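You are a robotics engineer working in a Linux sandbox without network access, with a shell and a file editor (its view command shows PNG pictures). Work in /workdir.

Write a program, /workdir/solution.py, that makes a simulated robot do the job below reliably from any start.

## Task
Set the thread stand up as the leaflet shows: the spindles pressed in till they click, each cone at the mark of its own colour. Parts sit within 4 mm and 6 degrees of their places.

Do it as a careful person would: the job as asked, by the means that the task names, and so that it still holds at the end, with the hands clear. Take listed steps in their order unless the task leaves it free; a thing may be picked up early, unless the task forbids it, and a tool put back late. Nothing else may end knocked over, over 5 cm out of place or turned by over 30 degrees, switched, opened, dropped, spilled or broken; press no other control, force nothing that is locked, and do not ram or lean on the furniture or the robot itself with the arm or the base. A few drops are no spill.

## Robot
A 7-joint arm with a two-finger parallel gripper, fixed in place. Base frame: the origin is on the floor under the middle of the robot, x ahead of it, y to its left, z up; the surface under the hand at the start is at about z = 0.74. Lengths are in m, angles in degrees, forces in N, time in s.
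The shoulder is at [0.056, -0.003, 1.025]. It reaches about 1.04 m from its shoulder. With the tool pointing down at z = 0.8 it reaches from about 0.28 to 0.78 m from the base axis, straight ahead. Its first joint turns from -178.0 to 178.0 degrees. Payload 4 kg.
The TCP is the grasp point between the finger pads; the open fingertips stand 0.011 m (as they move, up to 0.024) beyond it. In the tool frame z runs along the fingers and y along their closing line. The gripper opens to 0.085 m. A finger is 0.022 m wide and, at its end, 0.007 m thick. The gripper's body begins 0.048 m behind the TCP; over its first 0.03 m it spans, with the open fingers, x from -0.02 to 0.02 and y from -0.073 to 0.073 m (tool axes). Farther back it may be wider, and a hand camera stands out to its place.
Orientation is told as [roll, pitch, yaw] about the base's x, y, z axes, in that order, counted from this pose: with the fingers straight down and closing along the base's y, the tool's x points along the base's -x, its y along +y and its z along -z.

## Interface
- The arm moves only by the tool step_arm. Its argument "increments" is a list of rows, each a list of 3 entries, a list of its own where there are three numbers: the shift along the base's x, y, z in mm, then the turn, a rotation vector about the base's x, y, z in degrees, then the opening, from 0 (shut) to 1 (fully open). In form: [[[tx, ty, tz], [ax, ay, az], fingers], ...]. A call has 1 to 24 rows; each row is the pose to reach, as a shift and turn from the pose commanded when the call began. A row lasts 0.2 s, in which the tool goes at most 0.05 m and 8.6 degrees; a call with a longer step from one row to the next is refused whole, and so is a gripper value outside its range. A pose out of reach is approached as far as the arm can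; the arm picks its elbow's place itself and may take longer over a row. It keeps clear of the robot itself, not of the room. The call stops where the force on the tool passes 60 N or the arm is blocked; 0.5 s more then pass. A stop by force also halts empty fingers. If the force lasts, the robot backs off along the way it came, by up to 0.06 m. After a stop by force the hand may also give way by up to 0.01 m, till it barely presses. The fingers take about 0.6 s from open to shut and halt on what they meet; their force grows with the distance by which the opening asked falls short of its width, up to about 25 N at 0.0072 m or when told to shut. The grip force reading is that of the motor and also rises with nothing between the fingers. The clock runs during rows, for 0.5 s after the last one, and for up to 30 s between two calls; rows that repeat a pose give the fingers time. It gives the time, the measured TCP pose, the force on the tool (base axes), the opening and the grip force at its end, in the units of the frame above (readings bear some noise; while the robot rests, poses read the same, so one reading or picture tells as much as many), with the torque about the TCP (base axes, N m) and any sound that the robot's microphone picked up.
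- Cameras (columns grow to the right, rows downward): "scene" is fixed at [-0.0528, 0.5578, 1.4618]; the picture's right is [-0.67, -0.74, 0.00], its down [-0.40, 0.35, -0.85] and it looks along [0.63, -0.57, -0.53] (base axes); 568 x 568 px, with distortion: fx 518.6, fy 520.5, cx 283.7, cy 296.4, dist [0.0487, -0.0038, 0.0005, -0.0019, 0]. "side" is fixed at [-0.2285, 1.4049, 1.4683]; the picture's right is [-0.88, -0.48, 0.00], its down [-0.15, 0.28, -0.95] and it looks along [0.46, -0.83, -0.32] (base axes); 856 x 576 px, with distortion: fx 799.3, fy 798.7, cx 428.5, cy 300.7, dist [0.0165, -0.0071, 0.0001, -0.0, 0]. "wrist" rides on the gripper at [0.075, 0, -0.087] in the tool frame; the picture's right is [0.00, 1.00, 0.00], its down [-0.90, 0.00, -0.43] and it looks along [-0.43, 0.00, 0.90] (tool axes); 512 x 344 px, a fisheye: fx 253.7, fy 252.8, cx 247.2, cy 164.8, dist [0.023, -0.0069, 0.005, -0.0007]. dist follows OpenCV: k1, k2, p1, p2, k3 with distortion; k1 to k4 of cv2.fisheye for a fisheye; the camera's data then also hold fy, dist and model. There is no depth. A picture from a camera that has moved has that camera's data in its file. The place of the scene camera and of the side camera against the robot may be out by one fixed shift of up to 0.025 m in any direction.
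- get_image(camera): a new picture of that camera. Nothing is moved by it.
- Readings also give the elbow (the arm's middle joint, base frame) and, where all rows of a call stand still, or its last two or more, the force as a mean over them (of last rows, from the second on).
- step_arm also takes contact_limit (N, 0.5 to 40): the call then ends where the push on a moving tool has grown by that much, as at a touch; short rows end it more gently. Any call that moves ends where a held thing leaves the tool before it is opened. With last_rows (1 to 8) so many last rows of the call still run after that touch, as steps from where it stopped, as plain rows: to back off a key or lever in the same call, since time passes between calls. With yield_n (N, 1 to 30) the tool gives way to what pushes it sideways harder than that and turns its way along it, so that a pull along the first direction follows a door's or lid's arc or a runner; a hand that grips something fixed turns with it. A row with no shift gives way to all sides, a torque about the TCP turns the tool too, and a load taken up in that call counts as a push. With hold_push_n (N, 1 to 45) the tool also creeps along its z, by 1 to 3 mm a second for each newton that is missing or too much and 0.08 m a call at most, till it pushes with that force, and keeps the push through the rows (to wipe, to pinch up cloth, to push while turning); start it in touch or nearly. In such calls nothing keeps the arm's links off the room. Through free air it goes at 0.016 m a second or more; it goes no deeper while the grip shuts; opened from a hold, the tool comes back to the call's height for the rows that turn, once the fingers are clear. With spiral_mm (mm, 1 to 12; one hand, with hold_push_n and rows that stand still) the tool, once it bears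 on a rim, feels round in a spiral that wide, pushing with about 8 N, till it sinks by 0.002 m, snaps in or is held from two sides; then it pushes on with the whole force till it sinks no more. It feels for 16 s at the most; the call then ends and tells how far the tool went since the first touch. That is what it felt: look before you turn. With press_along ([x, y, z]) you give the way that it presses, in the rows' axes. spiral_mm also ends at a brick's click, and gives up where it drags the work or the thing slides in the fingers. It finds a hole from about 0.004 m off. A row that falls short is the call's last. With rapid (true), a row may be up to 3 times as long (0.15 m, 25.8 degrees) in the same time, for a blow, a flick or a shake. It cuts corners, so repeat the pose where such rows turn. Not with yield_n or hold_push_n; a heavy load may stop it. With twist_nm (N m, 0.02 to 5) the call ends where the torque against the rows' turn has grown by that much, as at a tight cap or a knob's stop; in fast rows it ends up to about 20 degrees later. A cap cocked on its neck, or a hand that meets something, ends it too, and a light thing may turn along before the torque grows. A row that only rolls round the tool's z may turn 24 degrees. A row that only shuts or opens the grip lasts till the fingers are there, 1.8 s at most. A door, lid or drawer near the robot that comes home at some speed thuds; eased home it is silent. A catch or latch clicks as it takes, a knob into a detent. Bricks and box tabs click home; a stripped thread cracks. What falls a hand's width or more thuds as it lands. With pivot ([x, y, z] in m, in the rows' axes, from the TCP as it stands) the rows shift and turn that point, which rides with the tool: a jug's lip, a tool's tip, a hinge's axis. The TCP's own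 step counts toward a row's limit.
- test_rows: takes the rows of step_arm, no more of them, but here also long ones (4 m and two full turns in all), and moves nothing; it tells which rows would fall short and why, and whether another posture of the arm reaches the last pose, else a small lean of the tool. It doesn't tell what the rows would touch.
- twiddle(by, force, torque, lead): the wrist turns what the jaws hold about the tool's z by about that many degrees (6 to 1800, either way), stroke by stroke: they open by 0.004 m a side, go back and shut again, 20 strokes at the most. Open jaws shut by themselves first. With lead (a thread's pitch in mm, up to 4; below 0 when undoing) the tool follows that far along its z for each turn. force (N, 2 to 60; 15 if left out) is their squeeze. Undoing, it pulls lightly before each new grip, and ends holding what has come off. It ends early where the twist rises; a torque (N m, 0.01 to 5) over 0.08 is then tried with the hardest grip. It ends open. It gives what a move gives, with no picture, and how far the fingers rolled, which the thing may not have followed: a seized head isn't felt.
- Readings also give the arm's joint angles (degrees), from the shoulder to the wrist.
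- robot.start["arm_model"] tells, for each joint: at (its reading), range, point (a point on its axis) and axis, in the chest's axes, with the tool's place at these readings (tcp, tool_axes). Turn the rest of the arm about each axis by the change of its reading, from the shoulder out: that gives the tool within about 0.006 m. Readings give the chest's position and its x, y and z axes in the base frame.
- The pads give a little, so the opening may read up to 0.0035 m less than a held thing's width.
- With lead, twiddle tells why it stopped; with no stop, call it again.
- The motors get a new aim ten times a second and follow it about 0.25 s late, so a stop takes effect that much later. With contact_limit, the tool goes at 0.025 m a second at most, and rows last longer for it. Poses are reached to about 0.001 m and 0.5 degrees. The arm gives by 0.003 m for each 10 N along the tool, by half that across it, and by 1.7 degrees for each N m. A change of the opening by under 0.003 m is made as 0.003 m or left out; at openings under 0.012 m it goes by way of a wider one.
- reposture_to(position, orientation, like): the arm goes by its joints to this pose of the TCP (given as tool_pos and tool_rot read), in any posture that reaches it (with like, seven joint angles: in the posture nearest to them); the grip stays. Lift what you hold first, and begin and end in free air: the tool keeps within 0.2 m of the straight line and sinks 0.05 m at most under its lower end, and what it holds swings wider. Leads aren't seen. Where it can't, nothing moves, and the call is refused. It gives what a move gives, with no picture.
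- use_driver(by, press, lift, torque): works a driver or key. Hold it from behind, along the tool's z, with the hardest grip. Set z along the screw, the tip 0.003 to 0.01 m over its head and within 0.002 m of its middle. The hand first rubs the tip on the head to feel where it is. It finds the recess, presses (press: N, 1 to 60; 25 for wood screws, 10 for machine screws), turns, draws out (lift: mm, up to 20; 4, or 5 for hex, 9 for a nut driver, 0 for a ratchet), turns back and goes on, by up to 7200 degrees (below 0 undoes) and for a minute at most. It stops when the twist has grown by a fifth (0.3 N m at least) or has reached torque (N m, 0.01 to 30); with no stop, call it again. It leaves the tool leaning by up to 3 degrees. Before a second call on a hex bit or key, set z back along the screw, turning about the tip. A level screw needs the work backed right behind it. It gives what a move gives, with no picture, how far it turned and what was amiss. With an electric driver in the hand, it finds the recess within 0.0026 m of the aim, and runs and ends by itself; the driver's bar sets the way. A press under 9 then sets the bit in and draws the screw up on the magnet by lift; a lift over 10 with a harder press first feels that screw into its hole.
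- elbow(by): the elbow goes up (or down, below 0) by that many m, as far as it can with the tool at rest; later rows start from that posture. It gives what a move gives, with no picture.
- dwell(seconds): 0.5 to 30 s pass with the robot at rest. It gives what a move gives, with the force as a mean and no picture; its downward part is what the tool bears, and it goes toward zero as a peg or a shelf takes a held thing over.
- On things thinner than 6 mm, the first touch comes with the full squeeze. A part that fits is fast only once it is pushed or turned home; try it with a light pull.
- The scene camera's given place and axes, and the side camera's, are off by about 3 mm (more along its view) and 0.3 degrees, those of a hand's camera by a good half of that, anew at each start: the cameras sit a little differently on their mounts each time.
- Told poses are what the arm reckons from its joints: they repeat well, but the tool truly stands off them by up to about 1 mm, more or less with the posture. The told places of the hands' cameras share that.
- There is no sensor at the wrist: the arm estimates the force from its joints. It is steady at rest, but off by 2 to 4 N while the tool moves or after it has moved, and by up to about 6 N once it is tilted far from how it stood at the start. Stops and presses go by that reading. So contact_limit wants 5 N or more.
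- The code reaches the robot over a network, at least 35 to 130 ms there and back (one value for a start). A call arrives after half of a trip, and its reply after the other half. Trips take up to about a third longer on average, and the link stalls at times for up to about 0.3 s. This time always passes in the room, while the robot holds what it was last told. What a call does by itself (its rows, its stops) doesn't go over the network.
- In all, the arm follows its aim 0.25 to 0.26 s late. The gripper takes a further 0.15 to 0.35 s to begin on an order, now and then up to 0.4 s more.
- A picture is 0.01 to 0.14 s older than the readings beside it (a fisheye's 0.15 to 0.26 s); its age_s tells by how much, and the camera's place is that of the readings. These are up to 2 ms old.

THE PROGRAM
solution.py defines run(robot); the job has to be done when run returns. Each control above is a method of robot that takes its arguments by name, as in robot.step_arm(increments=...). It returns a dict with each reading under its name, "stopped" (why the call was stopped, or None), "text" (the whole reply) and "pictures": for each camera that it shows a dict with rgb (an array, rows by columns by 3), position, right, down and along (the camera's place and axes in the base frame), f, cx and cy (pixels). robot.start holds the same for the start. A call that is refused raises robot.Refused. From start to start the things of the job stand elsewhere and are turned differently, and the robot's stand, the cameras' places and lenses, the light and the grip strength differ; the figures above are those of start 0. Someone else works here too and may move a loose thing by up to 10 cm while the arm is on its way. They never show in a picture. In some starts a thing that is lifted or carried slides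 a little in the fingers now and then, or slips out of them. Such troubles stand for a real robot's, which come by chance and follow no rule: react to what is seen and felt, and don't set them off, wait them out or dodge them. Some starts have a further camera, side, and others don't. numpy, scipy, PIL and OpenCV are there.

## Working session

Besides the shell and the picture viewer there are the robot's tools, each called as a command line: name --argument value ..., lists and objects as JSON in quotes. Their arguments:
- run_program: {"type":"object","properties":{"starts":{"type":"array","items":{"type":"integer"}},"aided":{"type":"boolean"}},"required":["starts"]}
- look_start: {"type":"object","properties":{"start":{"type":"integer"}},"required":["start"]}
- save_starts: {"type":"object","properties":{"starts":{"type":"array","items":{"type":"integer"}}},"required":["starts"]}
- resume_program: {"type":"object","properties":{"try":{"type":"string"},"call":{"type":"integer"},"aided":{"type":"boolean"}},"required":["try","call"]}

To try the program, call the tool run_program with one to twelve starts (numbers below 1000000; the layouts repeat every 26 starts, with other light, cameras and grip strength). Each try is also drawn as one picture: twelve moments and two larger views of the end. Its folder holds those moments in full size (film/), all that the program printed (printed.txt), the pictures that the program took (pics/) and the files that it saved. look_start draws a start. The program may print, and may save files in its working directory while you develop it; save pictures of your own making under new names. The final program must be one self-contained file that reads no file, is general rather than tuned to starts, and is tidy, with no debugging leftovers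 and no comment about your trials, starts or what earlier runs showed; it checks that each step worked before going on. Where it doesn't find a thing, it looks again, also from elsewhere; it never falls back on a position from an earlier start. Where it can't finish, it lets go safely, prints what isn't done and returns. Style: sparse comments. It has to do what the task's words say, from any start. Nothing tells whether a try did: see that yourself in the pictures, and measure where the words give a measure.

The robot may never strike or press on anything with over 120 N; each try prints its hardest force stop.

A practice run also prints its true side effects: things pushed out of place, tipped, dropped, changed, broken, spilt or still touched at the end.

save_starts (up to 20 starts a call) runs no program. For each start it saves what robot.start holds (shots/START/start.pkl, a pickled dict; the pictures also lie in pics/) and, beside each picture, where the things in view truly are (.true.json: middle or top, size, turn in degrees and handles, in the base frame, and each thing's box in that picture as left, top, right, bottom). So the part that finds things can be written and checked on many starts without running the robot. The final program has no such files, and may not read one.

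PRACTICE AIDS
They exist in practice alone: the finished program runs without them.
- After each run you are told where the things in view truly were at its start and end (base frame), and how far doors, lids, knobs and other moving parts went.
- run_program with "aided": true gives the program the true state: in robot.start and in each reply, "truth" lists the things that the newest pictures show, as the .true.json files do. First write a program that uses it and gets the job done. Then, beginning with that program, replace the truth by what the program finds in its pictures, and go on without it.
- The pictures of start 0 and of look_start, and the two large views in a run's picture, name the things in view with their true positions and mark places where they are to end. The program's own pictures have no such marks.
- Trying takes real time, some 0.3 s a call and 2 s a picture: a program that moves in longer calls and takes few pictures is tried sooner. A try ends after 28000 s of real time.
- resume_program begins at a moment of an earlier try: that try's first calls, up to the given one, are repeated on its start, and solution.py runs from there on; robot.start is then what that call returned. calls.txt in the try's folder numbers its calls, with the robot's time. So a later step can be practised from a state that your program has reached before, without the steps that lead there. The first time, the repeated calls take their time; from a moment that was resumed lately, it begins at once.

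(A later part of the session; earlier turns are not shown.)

```bash
cd /workdir && cat src/10_geometry.py src/20_view.py src/30_shapes.py
```

```text
"""Sets up the thread stand: spindles, felt pads, cone holders, cones, mast and thread guide."""
import collections
import contextlib
import copy
import functools
import itertools

import cv2
import numpy as np
from scipy.spatial.transform import Rotation

TABLE = 0.74
EX, EY, UP = np.eye(3)
TOOL_DOWN = np.diag([-1.0, 1.0, -1.0])


def unit(v):
    v = np.asarray(v, float)
    return v / (np.linalg.norm(v, axis=-1, keepdims=True) + 1e-12)


def norm(v):
    return float(np.linalg.norm(v))


def turn(rotvec):
    return Rotation.from_rotvec(rotvec).as_matrix()


def rotvec(R):
    return Rotation.from_matrix(R).as_rotvec()


def rot_z(degrees):
    c, s = np.cos(np.radians(degrees)), np.sin(np.radians(degrees))
    return np.array([[c, -s, 0], [s, c, 0], [0, 0, 1]])


def rot_y(degrees):
    c, s = np.cos(np.radians(degrees)), np.sin(np.radians(degrees))
    return np.array([[c, 0, s], [0, 1, 0], [-s, 0, c]])


def heading(v):
    return float(np.degrees(np.arctan2(v[1], v[0])))


def angle(a, b):
    return float(np.degrees(np.arccos(np.clip(unit(a) @ unit(b), -1, 1))))


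def wrap(degrees, period=360):
    return (degrees + period / 2) % period - period / 2


def align(a, b):
    """The shortest rotation that takes direction a to direction b."""
    return turn(unit(np.cross(a, b)) * np.radians(angle(a, b)))


def tool_rotation(yaw, lean):
    """Fingers lean from straight down toward yaw; for lean > 0 the camera is below them."""
    return rot_z(yaw) @ rot_y(-lean) @ TOOL_DOWN


class Pose:
    def __init__(self, p, R=np.eye(3)):
        self.p, self.R = np.array(p, float), np.array(R, float)

    def __matmul__(self, other):
        if isinstance(other, Pose):
            return Pose(self.p + self.R @ other.p, self.R @ other.R)
        return np.asarray(other, float) @ self.R.T + self.p

    def inverse(self):
        return Pose(-self.R.T @ self.p, self.R.T)

    def shifted(self, by):
        return Pose(self.p + by, self.R)

    def at_height(self, z):
        return Pose([self.p[0], self.p[1], z], self.R)

    def levelled(self):
        return Pose(self.p, rot_z(self.yaw))

    @property
    def axis(self):
        return self.R[:, 2]

    @property
    def yaw(self):
        return heading(self.R[:, 0])

    @property
    def tilt(self):
        return angle(self.axis, UP)


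def aimed_at(point, yaw, lean, distance):
    R = tool_rotation(yaw, lean)
    return Pose(point - distance * R[:, 2], R)


def fingertip(gap):
    """How far the fingertips stand beyond the TCP at this opening."""
    return float(np.interp(gap, [0.02, 0.04, 0.06, 0.085], [0.024, 0.0222, 0.0187, 0.011]))


def finger_boxes(gap):
    """Convex pieces of both fingers as corner points in the tool frame."""
    y, z = gap / 2, fingertip(gap)
    pieces = [(0.011, [(y, z), (y + 0.007, z), (y + 0.008, z - 0.038), (y, z - 0.038)]),
              (0.008, [(y + 0.007, z - 0.017), (y + 0.014, z - 0.021), (y + 0.017, z - 0.04), (y + 0.007, z - 0.04)]),
              (0.0135, [(y + 0.002, z - 0.038), (y + 0.016, z - 0.038), (y + 0.033, z - 0.051), (y + 0.03, z - 0.061),
                        (y + 0.002, z - 0.05)]),
              (0.0195, [(y + 0.001, z - 0.042), (y + 0.013, z - 0.04), (0.021, -0.079), (0.006, -0.079)]),
              (0.0135, [(y + 0.021, z - 0.05), (y + 0.033, z - 0.052), (0.071, -0.085), (0.04, -0.09)])]
    return [np.array([(sx * x, side * a, b) for a, b in section for sx in (-1, 1)])
            for x, section in pieces for side in (-1, 1)]


def filled(corners):
    """Points along all lines between the corners."""
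    share = np.linspace(0, 1, 7)[:, None, None, None]
    return (share * corners[:, None] + (1 - share) * corners[None]).reshape(-1, 3)


def thinned(points, spacing):
    return points[np.unique(np.round(points / spacing), axis=0, return_index=True)[1]]


def ramp(x, low, high):
    return np.clip((x - low) / (high - low), 0, 1)


def sample(image, uv):
    uv = uv.astype(np.float32)
    return cv2.remap(image, uv[..., 0], uv[..., 1], cv2.INTER_LINEAR, borderMode=cv2.BORDER_CONSTANT)


class Lens:
    """What is learnt about the hand camera: its true seat on the hand and its colour cast."""

    def __init__(self):
        self.mount = np.zeros(6)
        self.balance = np.ones(3, np.float32)

    def whiten(self, views):
        """Takes the palest pixels, those of the base and the leaflet, to be white."""
        pixels = np.vstack([view.shot["rgb"].reshape(-1, 3) for view in views])
        pixels = pixels[pixels.max(1) < 250]
        white = pixels[pixels[:, 2] >= np.percentile(pixels[:, 2], 96)].mean(0)
        self.balance = (white.mean() / white).astype(np.float32)
        for view in views:
            view.refresh()


class View:
    """A picture of the hand camera with its geometry and its colour maps."""

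    def __init__(self, shot, lens, tool, gap):
        self.shot, self.lens, self.tool, self.gap = shot, lens, tool, gap
        u, _, vt = np.linalg.svd(np.array([shot["right"], shot["down"], shot["along"]], float).T)
        self.told = Pose(shot["position"], u @ vt)
        self.focal = np.array([shot["f"], shot.get("fy", shot["f"])])
        self.centre = np.array([shot["cx"], shot["cy"]])
        self.k = np.array(shot["dist"], float)
        self.refresh()

    def place(self):
        self.eye = self.told @ Pose(self.lens.mount[:3], turn(self.lens.mount[3:]))

    def refresh(self):
        self.place()
        self.rgb = cv2.GaussianBlur(self.shot["rgb"].astype(np.float32) * self.lens.balance / 255, (0, 0), 0.6)
        self.free = self.unmasked()
        self.level = float(np.percentile(self.rgb.max(2)[self.free > 0], 60))
        self.hsv = cv2.cvtColor(self.rgb, cv2.COLOR_RGB2HSV)
        self.maps = {}

    def stretch(self, t):
        k, t2 = self.k, t * t
        return 1 + t2 * (k[0] + t2 * (k[1] + t2 * (k[2] + t2 * k[3])))

    def project(self, points):
        q = (points - self.eye.p) @ self.eye.R
        r = np.hypot(q[..., 0], q[..., 1]) + 1e-12
        t = np.minimum(np.arctan2(r, q[..., 2]), 1.5)
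        return q[..., :2] * (t * self.stretch(t) / r)[..., None] * self.focal + self.centre

    def ray(self, uv):
        m = (np.asarray(uv, float) - self.centre) / self.focal
        t = d = np.linalg.norm(m, axis=-1) + 1e-12
        for _ in range(6):
            t = d / self.stretch(t)
        return np.concatenate([m * (np.sin(t) / d)[..., None], np.cos(t)[..., None]], -1) @ self.eye.R.T

    def hit(self, uv, z):
        ray = self.ray(uv)
        return self.eye.p + ray * ((z - self.eye.p[2]) / np.minimum(ray[..., 2], -1e-3))[..., None]

    def pixel_size(self, point):
        return norm(point - self.eye.p) / self.focal[0]

    def sees(self, points):
        return sample(self.free, self.project(np.atleast_2d(points))[None])[0] > 0.99

    def unmasked(self):
        """1 where the picture shows the room rather than the hand or the lens's rim."""
        h, w = self.shot["rgb"].shape[:2]
        mask = np.zeros((h, w), np.uint8)
        cv2.circle(mask, tuple(int(c) for c in self.centre), int(1.08 * self.focal[0]), 1, -1)
        palm = np.array(list(itertools.product((-0.02, 0.02), (-0.045, 0.045), (-0.064, -0.075))))
        return self.blanked(mask, [self.tool @ filled(corners) for corners in finger_boxes(self.gap) + [palm]], 3)

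    def blanked(self, mask, bodies, rim):
        for points in bodies:
            cv2.fillConvexPoly(mask, cv2.convexHull(np.round(self.project(points)).astype(np.int32)), 0)
        return cv2.erode(mask, np.ones((rim, rim), np.uint8)).astype(np.float32)

    def beside(self, things):
        """A copy of this view that shows nothing where these things are."""
        bodies = [points[self.sees(points)] for points in (pose @ shape.skin for shape, pose in things)]
        view = copy.copy(self)
        view.free, view.maps = self.free * self.blanked(np.ones(self.free.shape, np.uint8), filter(len, bodies), 9), {}
        return view

    def paint(self, name):
        """How surely each pixel has this colour, from 0 to 1."""
        if name not in self.maps:
            hue, sat, val = self.hsv[..., 0], self.hsv[..., 1], self.hsv[..., 2] / self.level
            if name == "black":
                sure = ramp(val, 0.55, 0.38) * ramp(sat * val, 0.17, 0.12)
            elif name == "vivid":
                sure = ramp(sat, 0.25, 0.4)
            elif name in ("metal", "bright"):
                sure = ramp(sat * val, 0.31, 0.22) * ramp(val, 0.25, 0.4)
            elif name == "white":
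                sure = ramp(val, 0.55, 0.7) * ramp(sat, 0.28, 0.18)
            else:
                middle, spread, pale = HUES[name]
                sure = ramp(np.abs(wrap(hue - middle)), spread + 2.5, spread - 2.5) * ramp(sat, pale - 0.08, pale + 0.08)
                sure *= ramp(val, 0.1, 0.16)
            self.maps[name] = (sure * self.free).astype(np.float32)
        return self.maps[name]

    def grain(self):
        """Strength and direction of the picture's edges, as the two parts of the doubled angle."""
        if "grain" not in self.maps:
            gx, gy = (cv2.Sobel(self.rgb, -1, *d) / 4 for d in ((1, 0), (0, 1)))
            terms = [cv2.GaussianBlur(t.sum(2), (0, 0), 0.8) for t in (gx * gx - gy * gy, 2 * gx * gy, gx * gx + gy * gy)]
            faint = 0.08 * (self.rgb.mean(2) + 0.2 * self.level)
            self.maps["grain"] = np.dstack(terms[:2]) * (self.free / (terms[2] + faint ** 2))[..., None]
        return self.maps["grain"]

    def strokes(self):
        """The rays to both ends of each long, straight edge."""
        grey = np.clip(self.rgb.mean(2) / self.level * 150, 0, 255).astype(np.uint8)
        ends = np.reshape(cv2.createLineSegmentDetector().detect(grey)[0], (-1, 2, 2))
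        ends = ends[np.linalg.norm(ends[:, 0] - ends[:, 1], axis=1) > 25]
        return self.ray(ends[(sample(self.free, ends) > 0.99).any(1)])

    def blobs(self, name, z, least, most):
        """Places at height z of the patches of one colour whose area lies between least and most."""
        mask = cv2.morphologyEx((self.paint(name) > 0.5).astype(np.uint8), cv2.MORPH_OPEN, np.ones((2, 2), np.uint8))
        _, _, stats, middles = cv2.connectedComponentsWithStats(mask)
        places = self.hit(middles[1:] - 0.5, z)
        areas = stats[1:, cv2.CC_STAT_AREA] * (np.linalg.norm(places - self.eye.p, axis=1) / self.focal[0]) ** 2
        return [p for p, a in zip(places, areas) if least < a < most and on_table(p)]


HUES = {"teal": (185, 25, 0.25), "pink": (332, 17, 0.27), "red": (359, 13, 0.25), "yellow": (52, 13.5, 0.45),
        "brass": (45, 11, 0.55)}


def on_table(p):
    return (0.18 < p[..., 0]) & (np.hypot(p[..., 0], p[..., 1]) < 1.0)


class Solid:
    """A box with rounded corners, a cylinder or a frustum that stands along z."""

    def __init__(self, paint, z, radius=0.0, half=(0.0, 0.0), at=(0.0, 0.0), hollow=False, rims=(True, True)):
        self.paint, self.z, self.hollow, self.rims = paint, z, hollow, rims
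        self.radius = np.broadcast_to(radius, 2).astype(float)
        self.half, self.at = np.array(half, float), np.array(at, float)

    def distance(self, points):
        low, high = self.z
        z = points[..., 2]
        q = np.abs(points[..., :2] - self.at) - self.half
        side = np.linalg.norm(np.maximum(q, 0), axis=-1) + np.minimum(q.max(-1), 0) - np.interp(z, self.z, self.radius)
        end = np.maximum(low - z, z - high) - (0.001 if self.hollow else 0)
        return np.hypot(np.maximum(side, 0), np.maximum(end, 0)) + np.minimum(np.maximum(side, end), 0)

    def ring(self, end):
        r = self.radius[end]
        arc = np.linspace(0, 90, 1 if r == 0 else 7) if self.half.any() else np.arange(0, 90, 7.5)
        corners = [self.half * sign + r * rot_z(90 * k + a)[:2, 0]
                   for k, sign in enumerate(((1, 1), (-1, 1), (-1, -1), (1, -1))) for a in arc]
        return np.column_stack([corners + self.at, np.full(len(corners), self.z[end])])

    def edges(self):
        """Rows of point, stretch of edge, the normals of the two faces that meet there, and whether it is sharp."""
        rings = self.ring(0), self.ring(1)
        walls = unit(np.cross(np.roll(rings[0], -1, 0) - rings[0], rings[1] - rings[0])) * (-1 if self.hollow else 1)
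        lines = [(a, b, wall, cap, True) for ring, cap, shown in zip(rings, (-UP, UP), self.rims) if shown
                 for a, b, wall in zip(ring, np.roll(ring, -1, 0), walls)]
        if self.z[1] - self.z[0] > 0.004 and not self.hollow:
            lines += [(a, b, one, other, one @ other < 0.5) for a, b, one, other in zip(*rings, walls, np.roll(walls, 1, 0))]
        rows = []
        for a, b, one, other, sharp in lines:
            n = int(np.clip(norm(b - a) / 0.003 + 0.37, 1, 40))
            rows += [np.r_[a + (b - a) * (i + 0.5) / n, (b - a) / n, one, other, sharp] for i in range(n)]
        return np.array(rows)


def patch(paint, z, radius=0.0, half=(0.0, 0.0), at=(0.0, 0.0)):
    """A mark or a blind hole on an upper face."""
    return Solid(paint, (z - 1e-4, z), radius, half, at, rims=(False, True))


class Shape:
    def __init__(self, *solids, squash=1.0):
        self.scale = np.array([1, squash, 1])
        self.solids = [solid for solid in solids if solid.z[1] - solid.z[0] > 0.001]
        edges = [solid.edges() for solid in solids]
        self.paints = np.repeat([solid.paint for solid in solids], [len(e) for e in edges])
        self.edges = np.vstack(edges)
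        self.edges[:, :6] *= np.tile(self.scale, 2)
        self.height = max(solid.z[1] for solid in solids)
        self.middle = np.array([0, 0, self.height / 2])
        self.size = np.linalg.norm(self.edges[:, :3] - self.middle, axis=1).max()
        self.skin = thinned(self.edges[:, :3], 0.008)

    def distance(self, points):
        points = points / self.scale
        d = np.min([s.distance(points) for s in self.solids if not s.hollow], axis=0)
        return np.max([d] + [-s.distance(points) for s in self.solids if s.hollow], axis=0)

    def hides(self, points, eye):
        """Whether this shape stands between the points and the eye, all in its own frame."""
        ways = unit(eye - points)
        abreast = ((self.middle - points) * ways).sum(1)
        near = np.linalg.norm(points + ways * abreast[:, None] - self.middle, axis=1) < self.size
        steps = np.maximum(abreast[near] - self.size, 0)[:, None] + np.geomspace(0.001, min(2 * self.size, 0.2), 24)
        near[near] = (self.distance(points[near, None] + ways[near, None] * steps[..., None]) < -0.0003).any(1)
        return near


COLOURS = ("yellow", "pink", "teal")
SLOTS = (-0.1, 0.0, 0.1)
PLATE, MARK_X, SOCKET_X, SOCKET_TOP, EYE_X = 0.02, -0.039, 0.06, 0.047, -0.058
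UPPER, LOWER = dict(rims=(False, True)), dict(rims=(True, False))

BASE = Shape(Solid("white", (0, PLATE), 0.02, (0.0449, 0.1298), (0.014, 0), **UPPER),
             Solid("any", (PLATE, SOCKET_TOP), half=(0.0137, 0.0137), at=(SOCKET_X, 0), **UPPER),
             patch("dark", SOCKET_TOP, half=(0.0064, 0.0064), at=(SOCKET_X, 0)),
             *[patch("dark", PLATE, 0.00455, at=(0, y)) for y in SLOTS],
             *[patch("vivid", PLATE, half=(0.008, 0.022), at=(MARK_X, y)) for y in SLOTS])
SPINDLE = Shape(Solid("brass", (0, 0.004), (0.003, 0.0044), **LOWER), Solid("brass", (0.004, 0.014), 0.0044, **UPPER),
                Solid("metal", (0.014, 0.0926), 0.0044, **UPPER), Solid("any", (0.0926, 0.094), (0.0044, 0.0033), **UPPER))
PAD, PINCHED_PAD = (Shape(Solid("red", (0, 0.006), 0.025), Solid("red", (0, 0.006), 0.0052, hollow=True), squash=squash)
                    for squash in (1.0, 0.95))
HOLDER = Shape(Solid("black", (0, 0.045), (0.0157, 0.0119)), patch("dark", 0.045, 0.0049))
MAST = Shape(Solid("metal", (0, 0.25), half=(0.00585, 0.00585)))
# the sides of a lying rod mirror the table, so only its upper face or the glint along it shows well
LYING = {"mast": [Shape(Solid("metal", (0, 0.25), half=(0.0002, 0.00585), at=(-0.0056, 0)))],
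         "spindle": [SPINDLE, Shape(Solid("brass", (0, 0.004), (0.003, 0.004), **LOWER),
                                    Solid("brass", (0.004, 0.014), 0.004, **UPPER),
                                    Solid("bright", (0.014, 0.094), 0.0017, at=(-0.0015, 0), **UPPER))]}
# seen from the fingers, the mast's foot is lighter than the hole under it and its top end darker than what lies beyond
HELD_MAST = Shape(Solid("bright", (0, 0.002), half=(0.00585, 0.00585), **LOWER),
                  Solid("metal", (0.002, 0.248), half=(0.00585, 0.00585), rims=(False, False)),
                  Solid("dark", (0.248, 0.25), half=(0.00585, 0.00585), **UPPER))
LEAFLET = Shape(Solid("white", (0, 0.305), half=(0.001, 0.21)))
RACKS = {"spindle": Shape(Solid("any", (0, 0.02), half=(0.017, 0.03))),
         "mast": Shape(Solid("any", (0, 0.035), half=(0.018, 0.018)))}


def cone_shape(colour):
    return Shape(Solid("any", (0, 0.009), 0.0205, **LOWER), Solid(colour, (0.009, 0.0142), (0.021, 0.0271), **LOWER),
                 Solid(colour, (0.0142, 0.0942), (0.0271, 0.0185)), Solid(colour, (0.0942, 0.096), (0.0185, 0.013), **UPPER),
                 Solid("any", (0.096, 0.108), (0.013, 0.0119), **UPPER), patch("dark", 0.108, 0.0088))


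def guide_shape(colours):
    return Shape(Solid("black", (0, 0.0235), half=(0.0117, 0.0117)),
                 Solid("black", (0, 0.0072), half=(0.014, 0.005), at=(-0.0255, 0)),
                 Solid("black", (0, 0.0072), half=(0.0044, 0.105), at=(-0.0437, 0)),
                 *[Solid(colour, (0, 0.0062), radius, at=(EYE_X, y), hollow=hollow)
                   for colour, y in zip(colours, SLOTS) for radius, hollow in ((0.0108, False), (0.0048, True))])
```

```bash
cd /workdir && cat src/40_fitting.py src/50_finding.py
```

```text
def outline(shape, pose, view, screens=()):
    """Visible edge points of a shape: places, pixels, outward picture normals, lengths in pixels and paints."""
    eye = pose.inverse() @ view.eye.p
    points, run, one, other, sharp = np.split(shape.edges, [3, 6, 9, 12], axis=1)
    facing = ((eye - points) * one).sum(1) > 0, ((eye - points) * other).sum(1) > 0
    rim = facing[0] != facing[1]
    i = np.flatnonzero(rim | (facing[0] & (sharp[:, 0] > 0)))
    i = i[view.sees(pose @ points[i])] if len(i) else i
    i = i[~shape.hides(points[i], eye)]
    for screen, place in screens:
        i = i[~screen.hides((place.inverse() @ pose) @ points[i], place.inverse() @ view.eye.p)]
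    places = pose @ points[i]
    uv = view.project(places)
    along = view.project(pose @ (points[i] + run[i] / 10)) - uv
    across = unit(along)[:, ::-1] * (1, -1)
    outward = view.project(pose @ (points[i] + 1e-4 * (one[i] + other[i]))) - uv
    across *= np.where((across * outward).sum(1) < 0, -1, 1)[:, None]
    flat = np.isin(shape.paints[i], ("dark", "vivid"))
    return places, uv, across, 10 * np.linalg.norm(along, axis=1), np.where(rim[i] | flat, shape.paints[i], "crease")


def find_edges(view, uv, across, paints, reach, keep=4):
    """The strongest colour steps along each normal that suit the paint: offsets in pixels and strengths."""
    steps = np.arange(-reach - 3, reach + 3.1, 0.5)
    lines = uv[:, None] + steps[:, None] * across[:, None]
    along = across[:, None, ::-1] * (1, -1)
    before, middle, after = (sample(view.rgb, lines + a * along) for a in (-1.2, 0, 1.2))
    colour = (before + middle + after) / 3
    grey = colour.mean(-1) + 0.2 * view.level
    for paint in set(paints) & set(COLOURS):
        i = paints == paint
        own = unit(np.tensordot(sample(view.paint(paint), lines[i]), colour[i], 2))
        colour[i] = 1.5 * colour[i] - 1.1 * (colour[i] @ own)[..., None] * own
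    step = np.linalg.norm(colour[:, 7:-3] - colour[:, 3:-7], axis=-1)
    peak = (step[:, 1:-1] >= step[:, :-2]) & (step[:, 1:-1] > step[:, 2:])
    at = steps[6:-6] + 0.25 * (step[:, 2:] - step[:, :-2]) / np.maximum(2 * step[:, 1:-1] - step[:, 2:] - step[:, :-2], 1e-6)
    contrast = (step[:, 1:-1] / grey[:, 6:-6]) ** 2
    skew = (np.linalg.norm(after - before, axis=-1)[:, 6:-6] / grey[:, 6:-6]) ** 2
    strength = peak * contrast / (contrast + 3 * skew + 0.08 ** 2) * (sample(view.free, lines)[:, 6:-6] > 0.99)
    deep, inner, outer = np.s_[:, :-12], np.s_[:, 2:-10], np.s_[:, 10:-2]
    for paint in set(paints) - {"any", "crease"}:
        i = paints == paint
        if paint in ("dark", "black"):
            strength[i] *= ramp(grey[i][outer] / grey[i][inner], 1.0, 1.15)
        if paint == "bright":
            strength[i] *= ramp(grey[i][inner] / grey[i][outer], 1.0, 1.15)
        if paint != "dark":
            sure = sample(view.paint(paint), lines[i])
            lead = np.maximum(sure[deep], sure[inner]) - {"black": 0.3, "metal": 0, "bright": 0}.get(paint, 0.9) * sure[outer]
            strength[i] *= 0.05 + 0.95 * np.clip(1.5 * lead, 0, 1)
    order = np.argsort(-strength * np.exp(-0.5 * (steps[6:-6] / reach) ** 2), axis=1)[:, :keep]
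    return np.take_along_axis(at, order, 1), np.take_along_axis(strength, order, 1)


def best_shift(slope, at, strength, weight, prior, blur):
    """The change of the unknowns, in standard deviations, that lays most of the outline on edges."""
    def match(u, width):
        miss = at - (u @ slope.T)[..., None]
        return miss, strength * np.exp(-0.5 * (miss / width) ** 2)

    def merit(u, width):
        return np.log1p(match(u, width)[1].max(-1) / 0.1) @ weight - 0.5 * ((u + prior) ** 2).sum(1)

    u = np.zeros((1, len(prior)))
    if blur > 2:
        tries = np.vstack([u, np.random.default_rng(0).normal(size=(300, len(prior)))])
        u = np.vstack([u, tries[np.argsort(-merit(tries, blur))[:12]]])
    for width in np.geomspace(blur, 1, 9):
        miss, like = match(u, width)
        share = like / (like.sum(-1, keepdims=True) + 0.1) * weight[:, None] / width ** 2
        stiffness = (share.sum(-1)[:, None] * slope.T) @ slope + np.eye(len(prior))
        u = u + np.linalg.solve(stiffness, ((share * miss).sum(-1) @ slope - u - prior)[..., None])[..., 0]
    u = u[np.argmax(merit(u, 1))]
    return u, match(u, 1.3)[1].max(-1)


class Fit:
    """The pose of a shape that best suits the edges in some views, and the share of its outline that they bear out."""

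    def __init__(self, shape, guess, views, shift, tilt, axes=np.eye(3), pivot=None, screens=(), lens=None, rounds=3):
        self.pose, self.support, self.lengths, self.by_view = guess, 0.0, np.zeros(len(views)), np.zeros(len(views))
        pivot = guess @ shape.middle if pivot is None else pivot
        spread = np.r_[np.broadcast_to(shift, 3), np.radians(np.broadcast_to(tilt, 3))]
        if lens:
            spread, mount = np.r_[spread, [0.003] * 3, [0.005] * 3], lens.mount.copy()
        u = np.zeros(len(spread))
        for number in range(rounds):
            centre = pivot + axes @ (u * spread)[:3]
            rows = [self.measure(shape, view, screens, spread, axes, centre, number) for view in views]
            if not any(rows):
                return
            slope, at, strength, length, across = (np.concatenate(column) for column in zip(*filter(None, rows)))
            blur = np.clip(np.median(np.linalg.norm(slope, axis=1)) / 3, 2.01, 5) if number == 0 else 2
            change, agree = best_shift(slope, at, strength, length / 10, u, blur)
            u += change
            R = turn(axes @ (u * spread)[3:6])
            self.pose = Pose(pivot + axes @ (u * spread)[:3] + R @ (guess.p - pivot), R @ guess.R)
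            if lens:
                lens.mount = mount + (u * spread)[6:]
                for view in views:
                    view.place()
        owner = np.repeat(range(len(views)), [len(row[0]) if row else 0 for row in rows])
        self.lengths = np.bincount(owner, length, len(views))
        for i, total in enumerate(self.lengths + 10):
            mine = length * (owner == i)
            share = agree @ mine / total
            self.by_view[i] = max(0, share - norm((agree - share) * mine @ across) / total)
        self.support = float(self.by_view @ self.lengths / self.lengths.sum())

    @property
    def proof(self):
        """Support that a single picture cannot give by chance."""
        return (self.support + sorted([0, 0, *self.by_view])[-2]) / 2

    def measure(self, shape, view, screens, spread, axes, pivot, number):
        places, uv, across, length, paints = outline(shape, self.pose, view, screens)
        if len(places) < 3:
            return None
        pull = np.stack([((view.project(places + 1e-4 * e) - uv) * across).sum(1) for e in np.eye(3)], 1) / 1e-4
        slope = np.hstack([pull @ axes, np.cross(places - pivot, pull) @ axes,
                           -pull @ view.eye.R, -np.cross(places - view.eye.p, pull) @ view.eye.R])[:, :len(spread)] * spread
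        reach = np.clip(2.5 * np.linalg.norm(slope, axis=1).max(), 4, 40 if number == 0 else 8 if number == 1 else 4)
        at, strength = find_edges(view, uv, across, paints, round(reach))
        noise = np.hypot(0.5, 0.00025 * np.linalg.norm(pull, axis=1))[:, None]
        return slope / noise, at / noise, strength, np.minimum(length, 8) * np.where(paints == "crease", 0.3, 1), across


class Part:
    """A part of the kit, with its pose where that is known and the place where it was last."""

    def __init__(self, kind, shape, colour=None):
        self.kind, self.shape, self.colour = kind, shape, colour
        self.pose = self.hint = None
        self.tries, self.cramped, self.shunned = 0, 0, []

    @property
    def name(self):
        return f"{self.colour} {self.kind}" if self.colour else self.kind

    @property
    def middle(self):
        return self.pose @ self.shape.middle

    @property
    def round(self):
        return self.kind not in ("mast", "guide")

    @property
    def rod(self):
        return self.kind in LYING


def resting(shape, middle, tilt, toward, level=TABLE + 0.003):
    """A shape with its top tipped toward a heading, lying on the level under the given place."""
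    R = rot_z(toward) @ rot_y(tilt)
    p = middle - R @ shape.middle
    return Pose([p[0], p[1], level - (shape.skin @ R.T)[:, 2].min()], R)


def refit(part, guess, views, shift, tilt, screens=()):
    """Fits a part near a guess; what is nearly upright is taken to stand, and a fallen mast to lie on a face."""
    own = 0.01 if part.round else 4
    if part.rod and guess.tilt > 45:
        guess = Pose(guess.p, rot_z(heading(guess.axis)) @ rot_y(guess.tilt))
        fits = [Fit(shape, guess, views, shift, (tilt, tilt, own / 8), guess.R, screens=screens, rounds=4)
                for shape in LYING[part.kind]]
        return max(fits, key=lambda fit: fit.proof)
    fit = Fit(part.shape, guess, views, shift, (tilt, tilt, own), guess.R, screens=screens)
    if fit.support and fit.pose.tilt < 4 and part.kind != "pad":
        R = align(fit.pose.axis, UP) @ fit.pose.R
        upright = Pose(fit.pose @ part.shape.middle - R @ part.shape.middle, R)
        again = Fit(part.shape, upright, views, 0.0015, (0.5, 0.5, own), upright.R, screens=screens, rounds=2)
        return again if again.support > fit.support - 0.03 else fit
    return fit


def nearest(views, point):
    return sorted(views, key=lambda view: view.pixel_size(point))[:4]


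def distinct(places, apart):
    kept = []
    for p in places:
        if all(norm((p - q)[:2]) > apart for q in kept):
            kept.append(p)
    return kept


def rows_of_three(views, z, least, most):
    """Guesses at a thing with three coloured spots in a row: the middle spot's place and the row's heading."""
    guesses = []
    for view in views:
        spots = [(colour, p) for colour in COLOURS for p in view.blobs(colour, z, least, most)]
        for (one, a), (other, b) in itertools.permutations(spots, 2):
            if one != other and abs(norm(a - b) - 0.1) < 0.012:
                third = any(norm(2 * b - a - p) < 0.02 for _, p in spots)
                guesses.append((not third, Pose(b, rot_z(heading(b - a) - 90))))
                guesses.append((True, Pose(a, rot_z(heading(b - a) - 90))))
    kept = []
    for _, pose in sorted(guesses, key=lambda guess: guess[0]):
        if all(norm(pose.p - other.p) > 0.015 or abs(wrap(pose.yaw - other.yaw)) > 15 for other in kept):
            kept.append(pose)
    return kept[:16]


def find_base(views, screens=()):
    best = None
    for row in rows_of_three(views, TABLE + PLATE, 2.5e-4, 1.2e-3):
        guess = Pose(row @ [-MARK_X, 0, -PLATE], row.R)
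        fit = Fit(BASE, guess, views, (0.005, 0.005, 0.002), (0.2, 0.2, 2), screens=screens)
        if fit.support > 0.3 and (best is None or fit.support > best.support):
            best = fit
    return best and best.pose.levelled().at_height(TABLE)


def find_leaflet(base, views):
    """The leaflet leans behind the stand; the hand has to keep clear of it."""
    fits = [Fit(LEAFLET, base @ Pose([x, y, 0.005], rot_y(30)), views, (0.015, 0.015, 0.002), (0.3, 2, 3))
            for x in (0.15, 0.18) for y in np.linspace(-0.08, 0.08, 5)]
    return max(fits, key=lambda fit: fit.support).pose


def mark_colours(base, views):
    spots = [base @ [[MARK_X, y + step, PLATE] for step in (-0.012, 0, 0.012)] for y in SLOTS]
    seen = [{colour: sum(sample(v.paint(colour), v.project(points)[None]).sum() for v in views) for colour in COLOURS}
            for points in spots]
    return max(itertools.permutations(COLOURS), key=lambda order: sum(s[c] for s, c in zip(seen, order)))


def ridges(views, points, axis, radius):
    """How much it looks as if a metal rod ran through each point along the axis."""
    total = seen = 0
    for view in views:
        side = radius * unit(np.cross(axis, points - view.eye.p))
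        left, right = view.project(points - side), view.project(points + side)
        x, y = np.moveaxis(unit(right - left), -1, 0)
        across = np.dstack([x * x - y * y, 2 * x * y])
        edge = np.minimum(*[(sample(view.grain(), uv) * across).sum(-1) for uv in (left, right)])
        metal = sample(view.paint("metal"), (left + right) / 2)
        total, seen = total + metal * np.maximum(edge, -0.1), seen + sample(view.free, left) * sample(view.free, right)
    return (total / (seen + 1)).astype(np.float32)


def peaks(score, count):
    top = np.argwhere((score == cv2.dilate(score, np.ones((9, 9), np.uint8))) & (score > 0.03))
    return [tuple(i) for i in top[np.argsort(-score[tuple(top.T)])[:count]]]


GRID = 0.0025


def table_grid(z):
    x, y = np.meshgrid(np.arange(0.3, 0.86, GRID), np.arange(-0.72, 0.56, GRID), indexing="ij")
    return np.dstack([x, y, np.full(x.shape, z)])


def standing_rods(shape, radius, views, count):
    heights = np.linspace(TABLE + 0.045, TABLE + shape.height - 0.005, 7)
    score = np.mean([ridges(views, table_grid(z), UP, radius) for z in heights], axis=0)
    grid = table_grid(TABLE + 0.006)
    return [Pose(grid[i]) for i in peaks(score, count)]


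def lying_rods(shape, radius, views, count):
    grid, scores = table_grid(TABLE + 0.008), []
    reach = int(0.45 * shape.height / GRID)
    headings = np.arange(0, 180, 3)
    for toward in headings:
        way = rot_z(toward) @ EX
        if toward % 15 == 0:
            ridge = ridges(views, grid, rot_z(toward + 6) @ EX, radius)
        line = np.zeros((2 * reach + 1,) * 2, np.float32)
        cv2.line(line, *[tuple(int(round(reach * (1 + k * c))) for c in way[1::-1]) for k in (-1, 1)], 1)
        scores.append(cv2.filter2D(ridge, -1, line / line.sum()))
    best = np.argmax(scores, axis=0)
    return [(grid[i], headings[best[i]]) for i in peaks(np.max(scores, axis=0), count)]


def leaning_rods(shape, radius, views, count):
    """Poses of a rod that rises aslant from the table, found where the planes of straight edges in two views meet."""
    found = []
    for one, other in itertools.combinations(views, 2):
        strokes = one.strokes(), other.strokes()
        planes = [unit(np.cross(rays[:, 0], rays[:, 1])) for rays in strokes]
        i, k = np.nonzero(np.abs(planes[0] @ planes[1].T) < np.cos(np.radians(7)))
        rays, normals = strokes[0][i], planes[1][k, None]
        ends = one.eye.p + rays * (normals @ (other.eye.p - one.eye.p) / ((normals * rays).sum(-1) + 1e-9))[..., None]
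        axes = unit(ends[:, 1] - ends[:, 0])
        axes *= np.sign(axes[:, 2:])
        along = (ends[..., 2] - TABLE - 0.01) / (axes[:, 2:] + 1e-9)
        keep = (axes[:, 2] > 0.2) & (along.min(1) > -0.02) & (along.max(1) < shape.height + 0.03)
        feet, axes = (ends[:, 0] - along[:, :1] * axes)[keep], axes[keep]
        for side in (-radius, radius) if len(feet) else ():
            starts = feet + side * unit(np.cross(axes, feet - one.eye.p))
            points = starts[:, None] + axes[:, None] * np.linspace(0.01, shape.height - 0.01, 24)[:, None]
            found += zip(ridges(views, points, axes[:, None], radius).mean(1), starts, axes)
    found.sort(key=lambda line: -line[0])
    return [Pose(foot, rot_z(heading(axis)) @ rot_y(angle(axis, UP))) for _, foot, axis in found[:count]]


def guesses(part, views, thorough):
    """Poses worth trying for a part, with the doubt in their place and tilt: first as it usually stands, then fallen."""
    shape = part.shape

    def spots(paint, z, least, most, apart):
        return distinct([p for view in views for p in view.blobs(paint, z, least, most)], apart)

    def tipped(tilts, step, doubt):
        return [(tilt, toward, doubt) for tilt in tilts for toward in range(0, 360, step)]

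    if part.kind == "guide":
        heights, tilts, doubt = ((0.03, 0.065, 0.13), (0, 60, 120, 180), 12) if thorough else ((0.01,), (0, -171), 3)
        return [(row @ Pose([0, 0, 0], rot_y(tilt)) @ Pose([-EYE_X, 0, -0.005]), 0.008, doubt)
                for z in heights for row in rows_of_three(views, TABLE + z, 8e-5, 7e-4) for tilt in tilts]
    if part.kind == "mast" and not thorough:
        return [(pose @ Pose([0, 0, 0], rot_z(yaw)), 0.003, 1)
                for pose in standing_rods(shape, 0.0065, views, 12) for yaw in (-30, 0, 30)]
    if part.kind == "mast":
        poses = [resting(shape, middle, tilt, toward)
                 for middle, toward in lying_rods(shape, 0.0065, views, 10) for tilt in (90, 82, 98)]
        poses += leaning_rods(shape, 0.0065, views, 14)
        return [(pose, (0.006, 0.004, 0.02), 4) for pose in poses] + guesses(part, views, False)
    if part.kind == "spindle" and not thorough:
        return [(pose, 0.003, 1) for pose in standing_rods(shape, 0.0044, views, 70)]
    if part.kind == "spindle":
        return [(resting(shape, tip + rot_z(a) @ [0.04, 0, 0], tilt, a), 0.005, doubt)
                for tip in spots("brass", TABLE + 0.008, 3e-5, 2.5e-4, 0.012)
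                for tilt, a, doubt in tipped((90, 70, 110), 20, 6)]
    if part.kind == "pad":
        seeds = spots("red", TABLE + 0.015, 3e-4, 4e-3, 0.015)
        if not thorough:
            return [(Pose(p), 0.006, 4) for p in seeds]
        return [(resting(shape, p, tilt, a), 0.008, doubt) for p in seeds for tilt, a, doubt in tipped((25, 60), 60, 15)]
    if part.kind == "holder":
        seeds = spots("black", TABLE + 0.022, 3e-4, 3e-3, 0.015)
        stances = tipped((95,), 30, 10) + tipped((30, 62, 130), 45, 14) if thorough else [(0, 0, 8), (180, 0, 8)]
        return [(resting(shape, p, tilt, a), 0.006, doubt) for p in seeds for tilt, a, doubt in stances]
    seeds = spots(part.colour, TABLE + (0.035 if thorough else 0.06), 9e-4, 9e-3, 0.025)
    stances = tipped((96,), 30, 10) + tipped((40, 70, 120), 45, 14) if thorough else [(0, 0, 4)]
    return [(resting(shape, p, tilt, a), 0.011, doubt) for p in seeds for tilt, a, doubt in stances]
```

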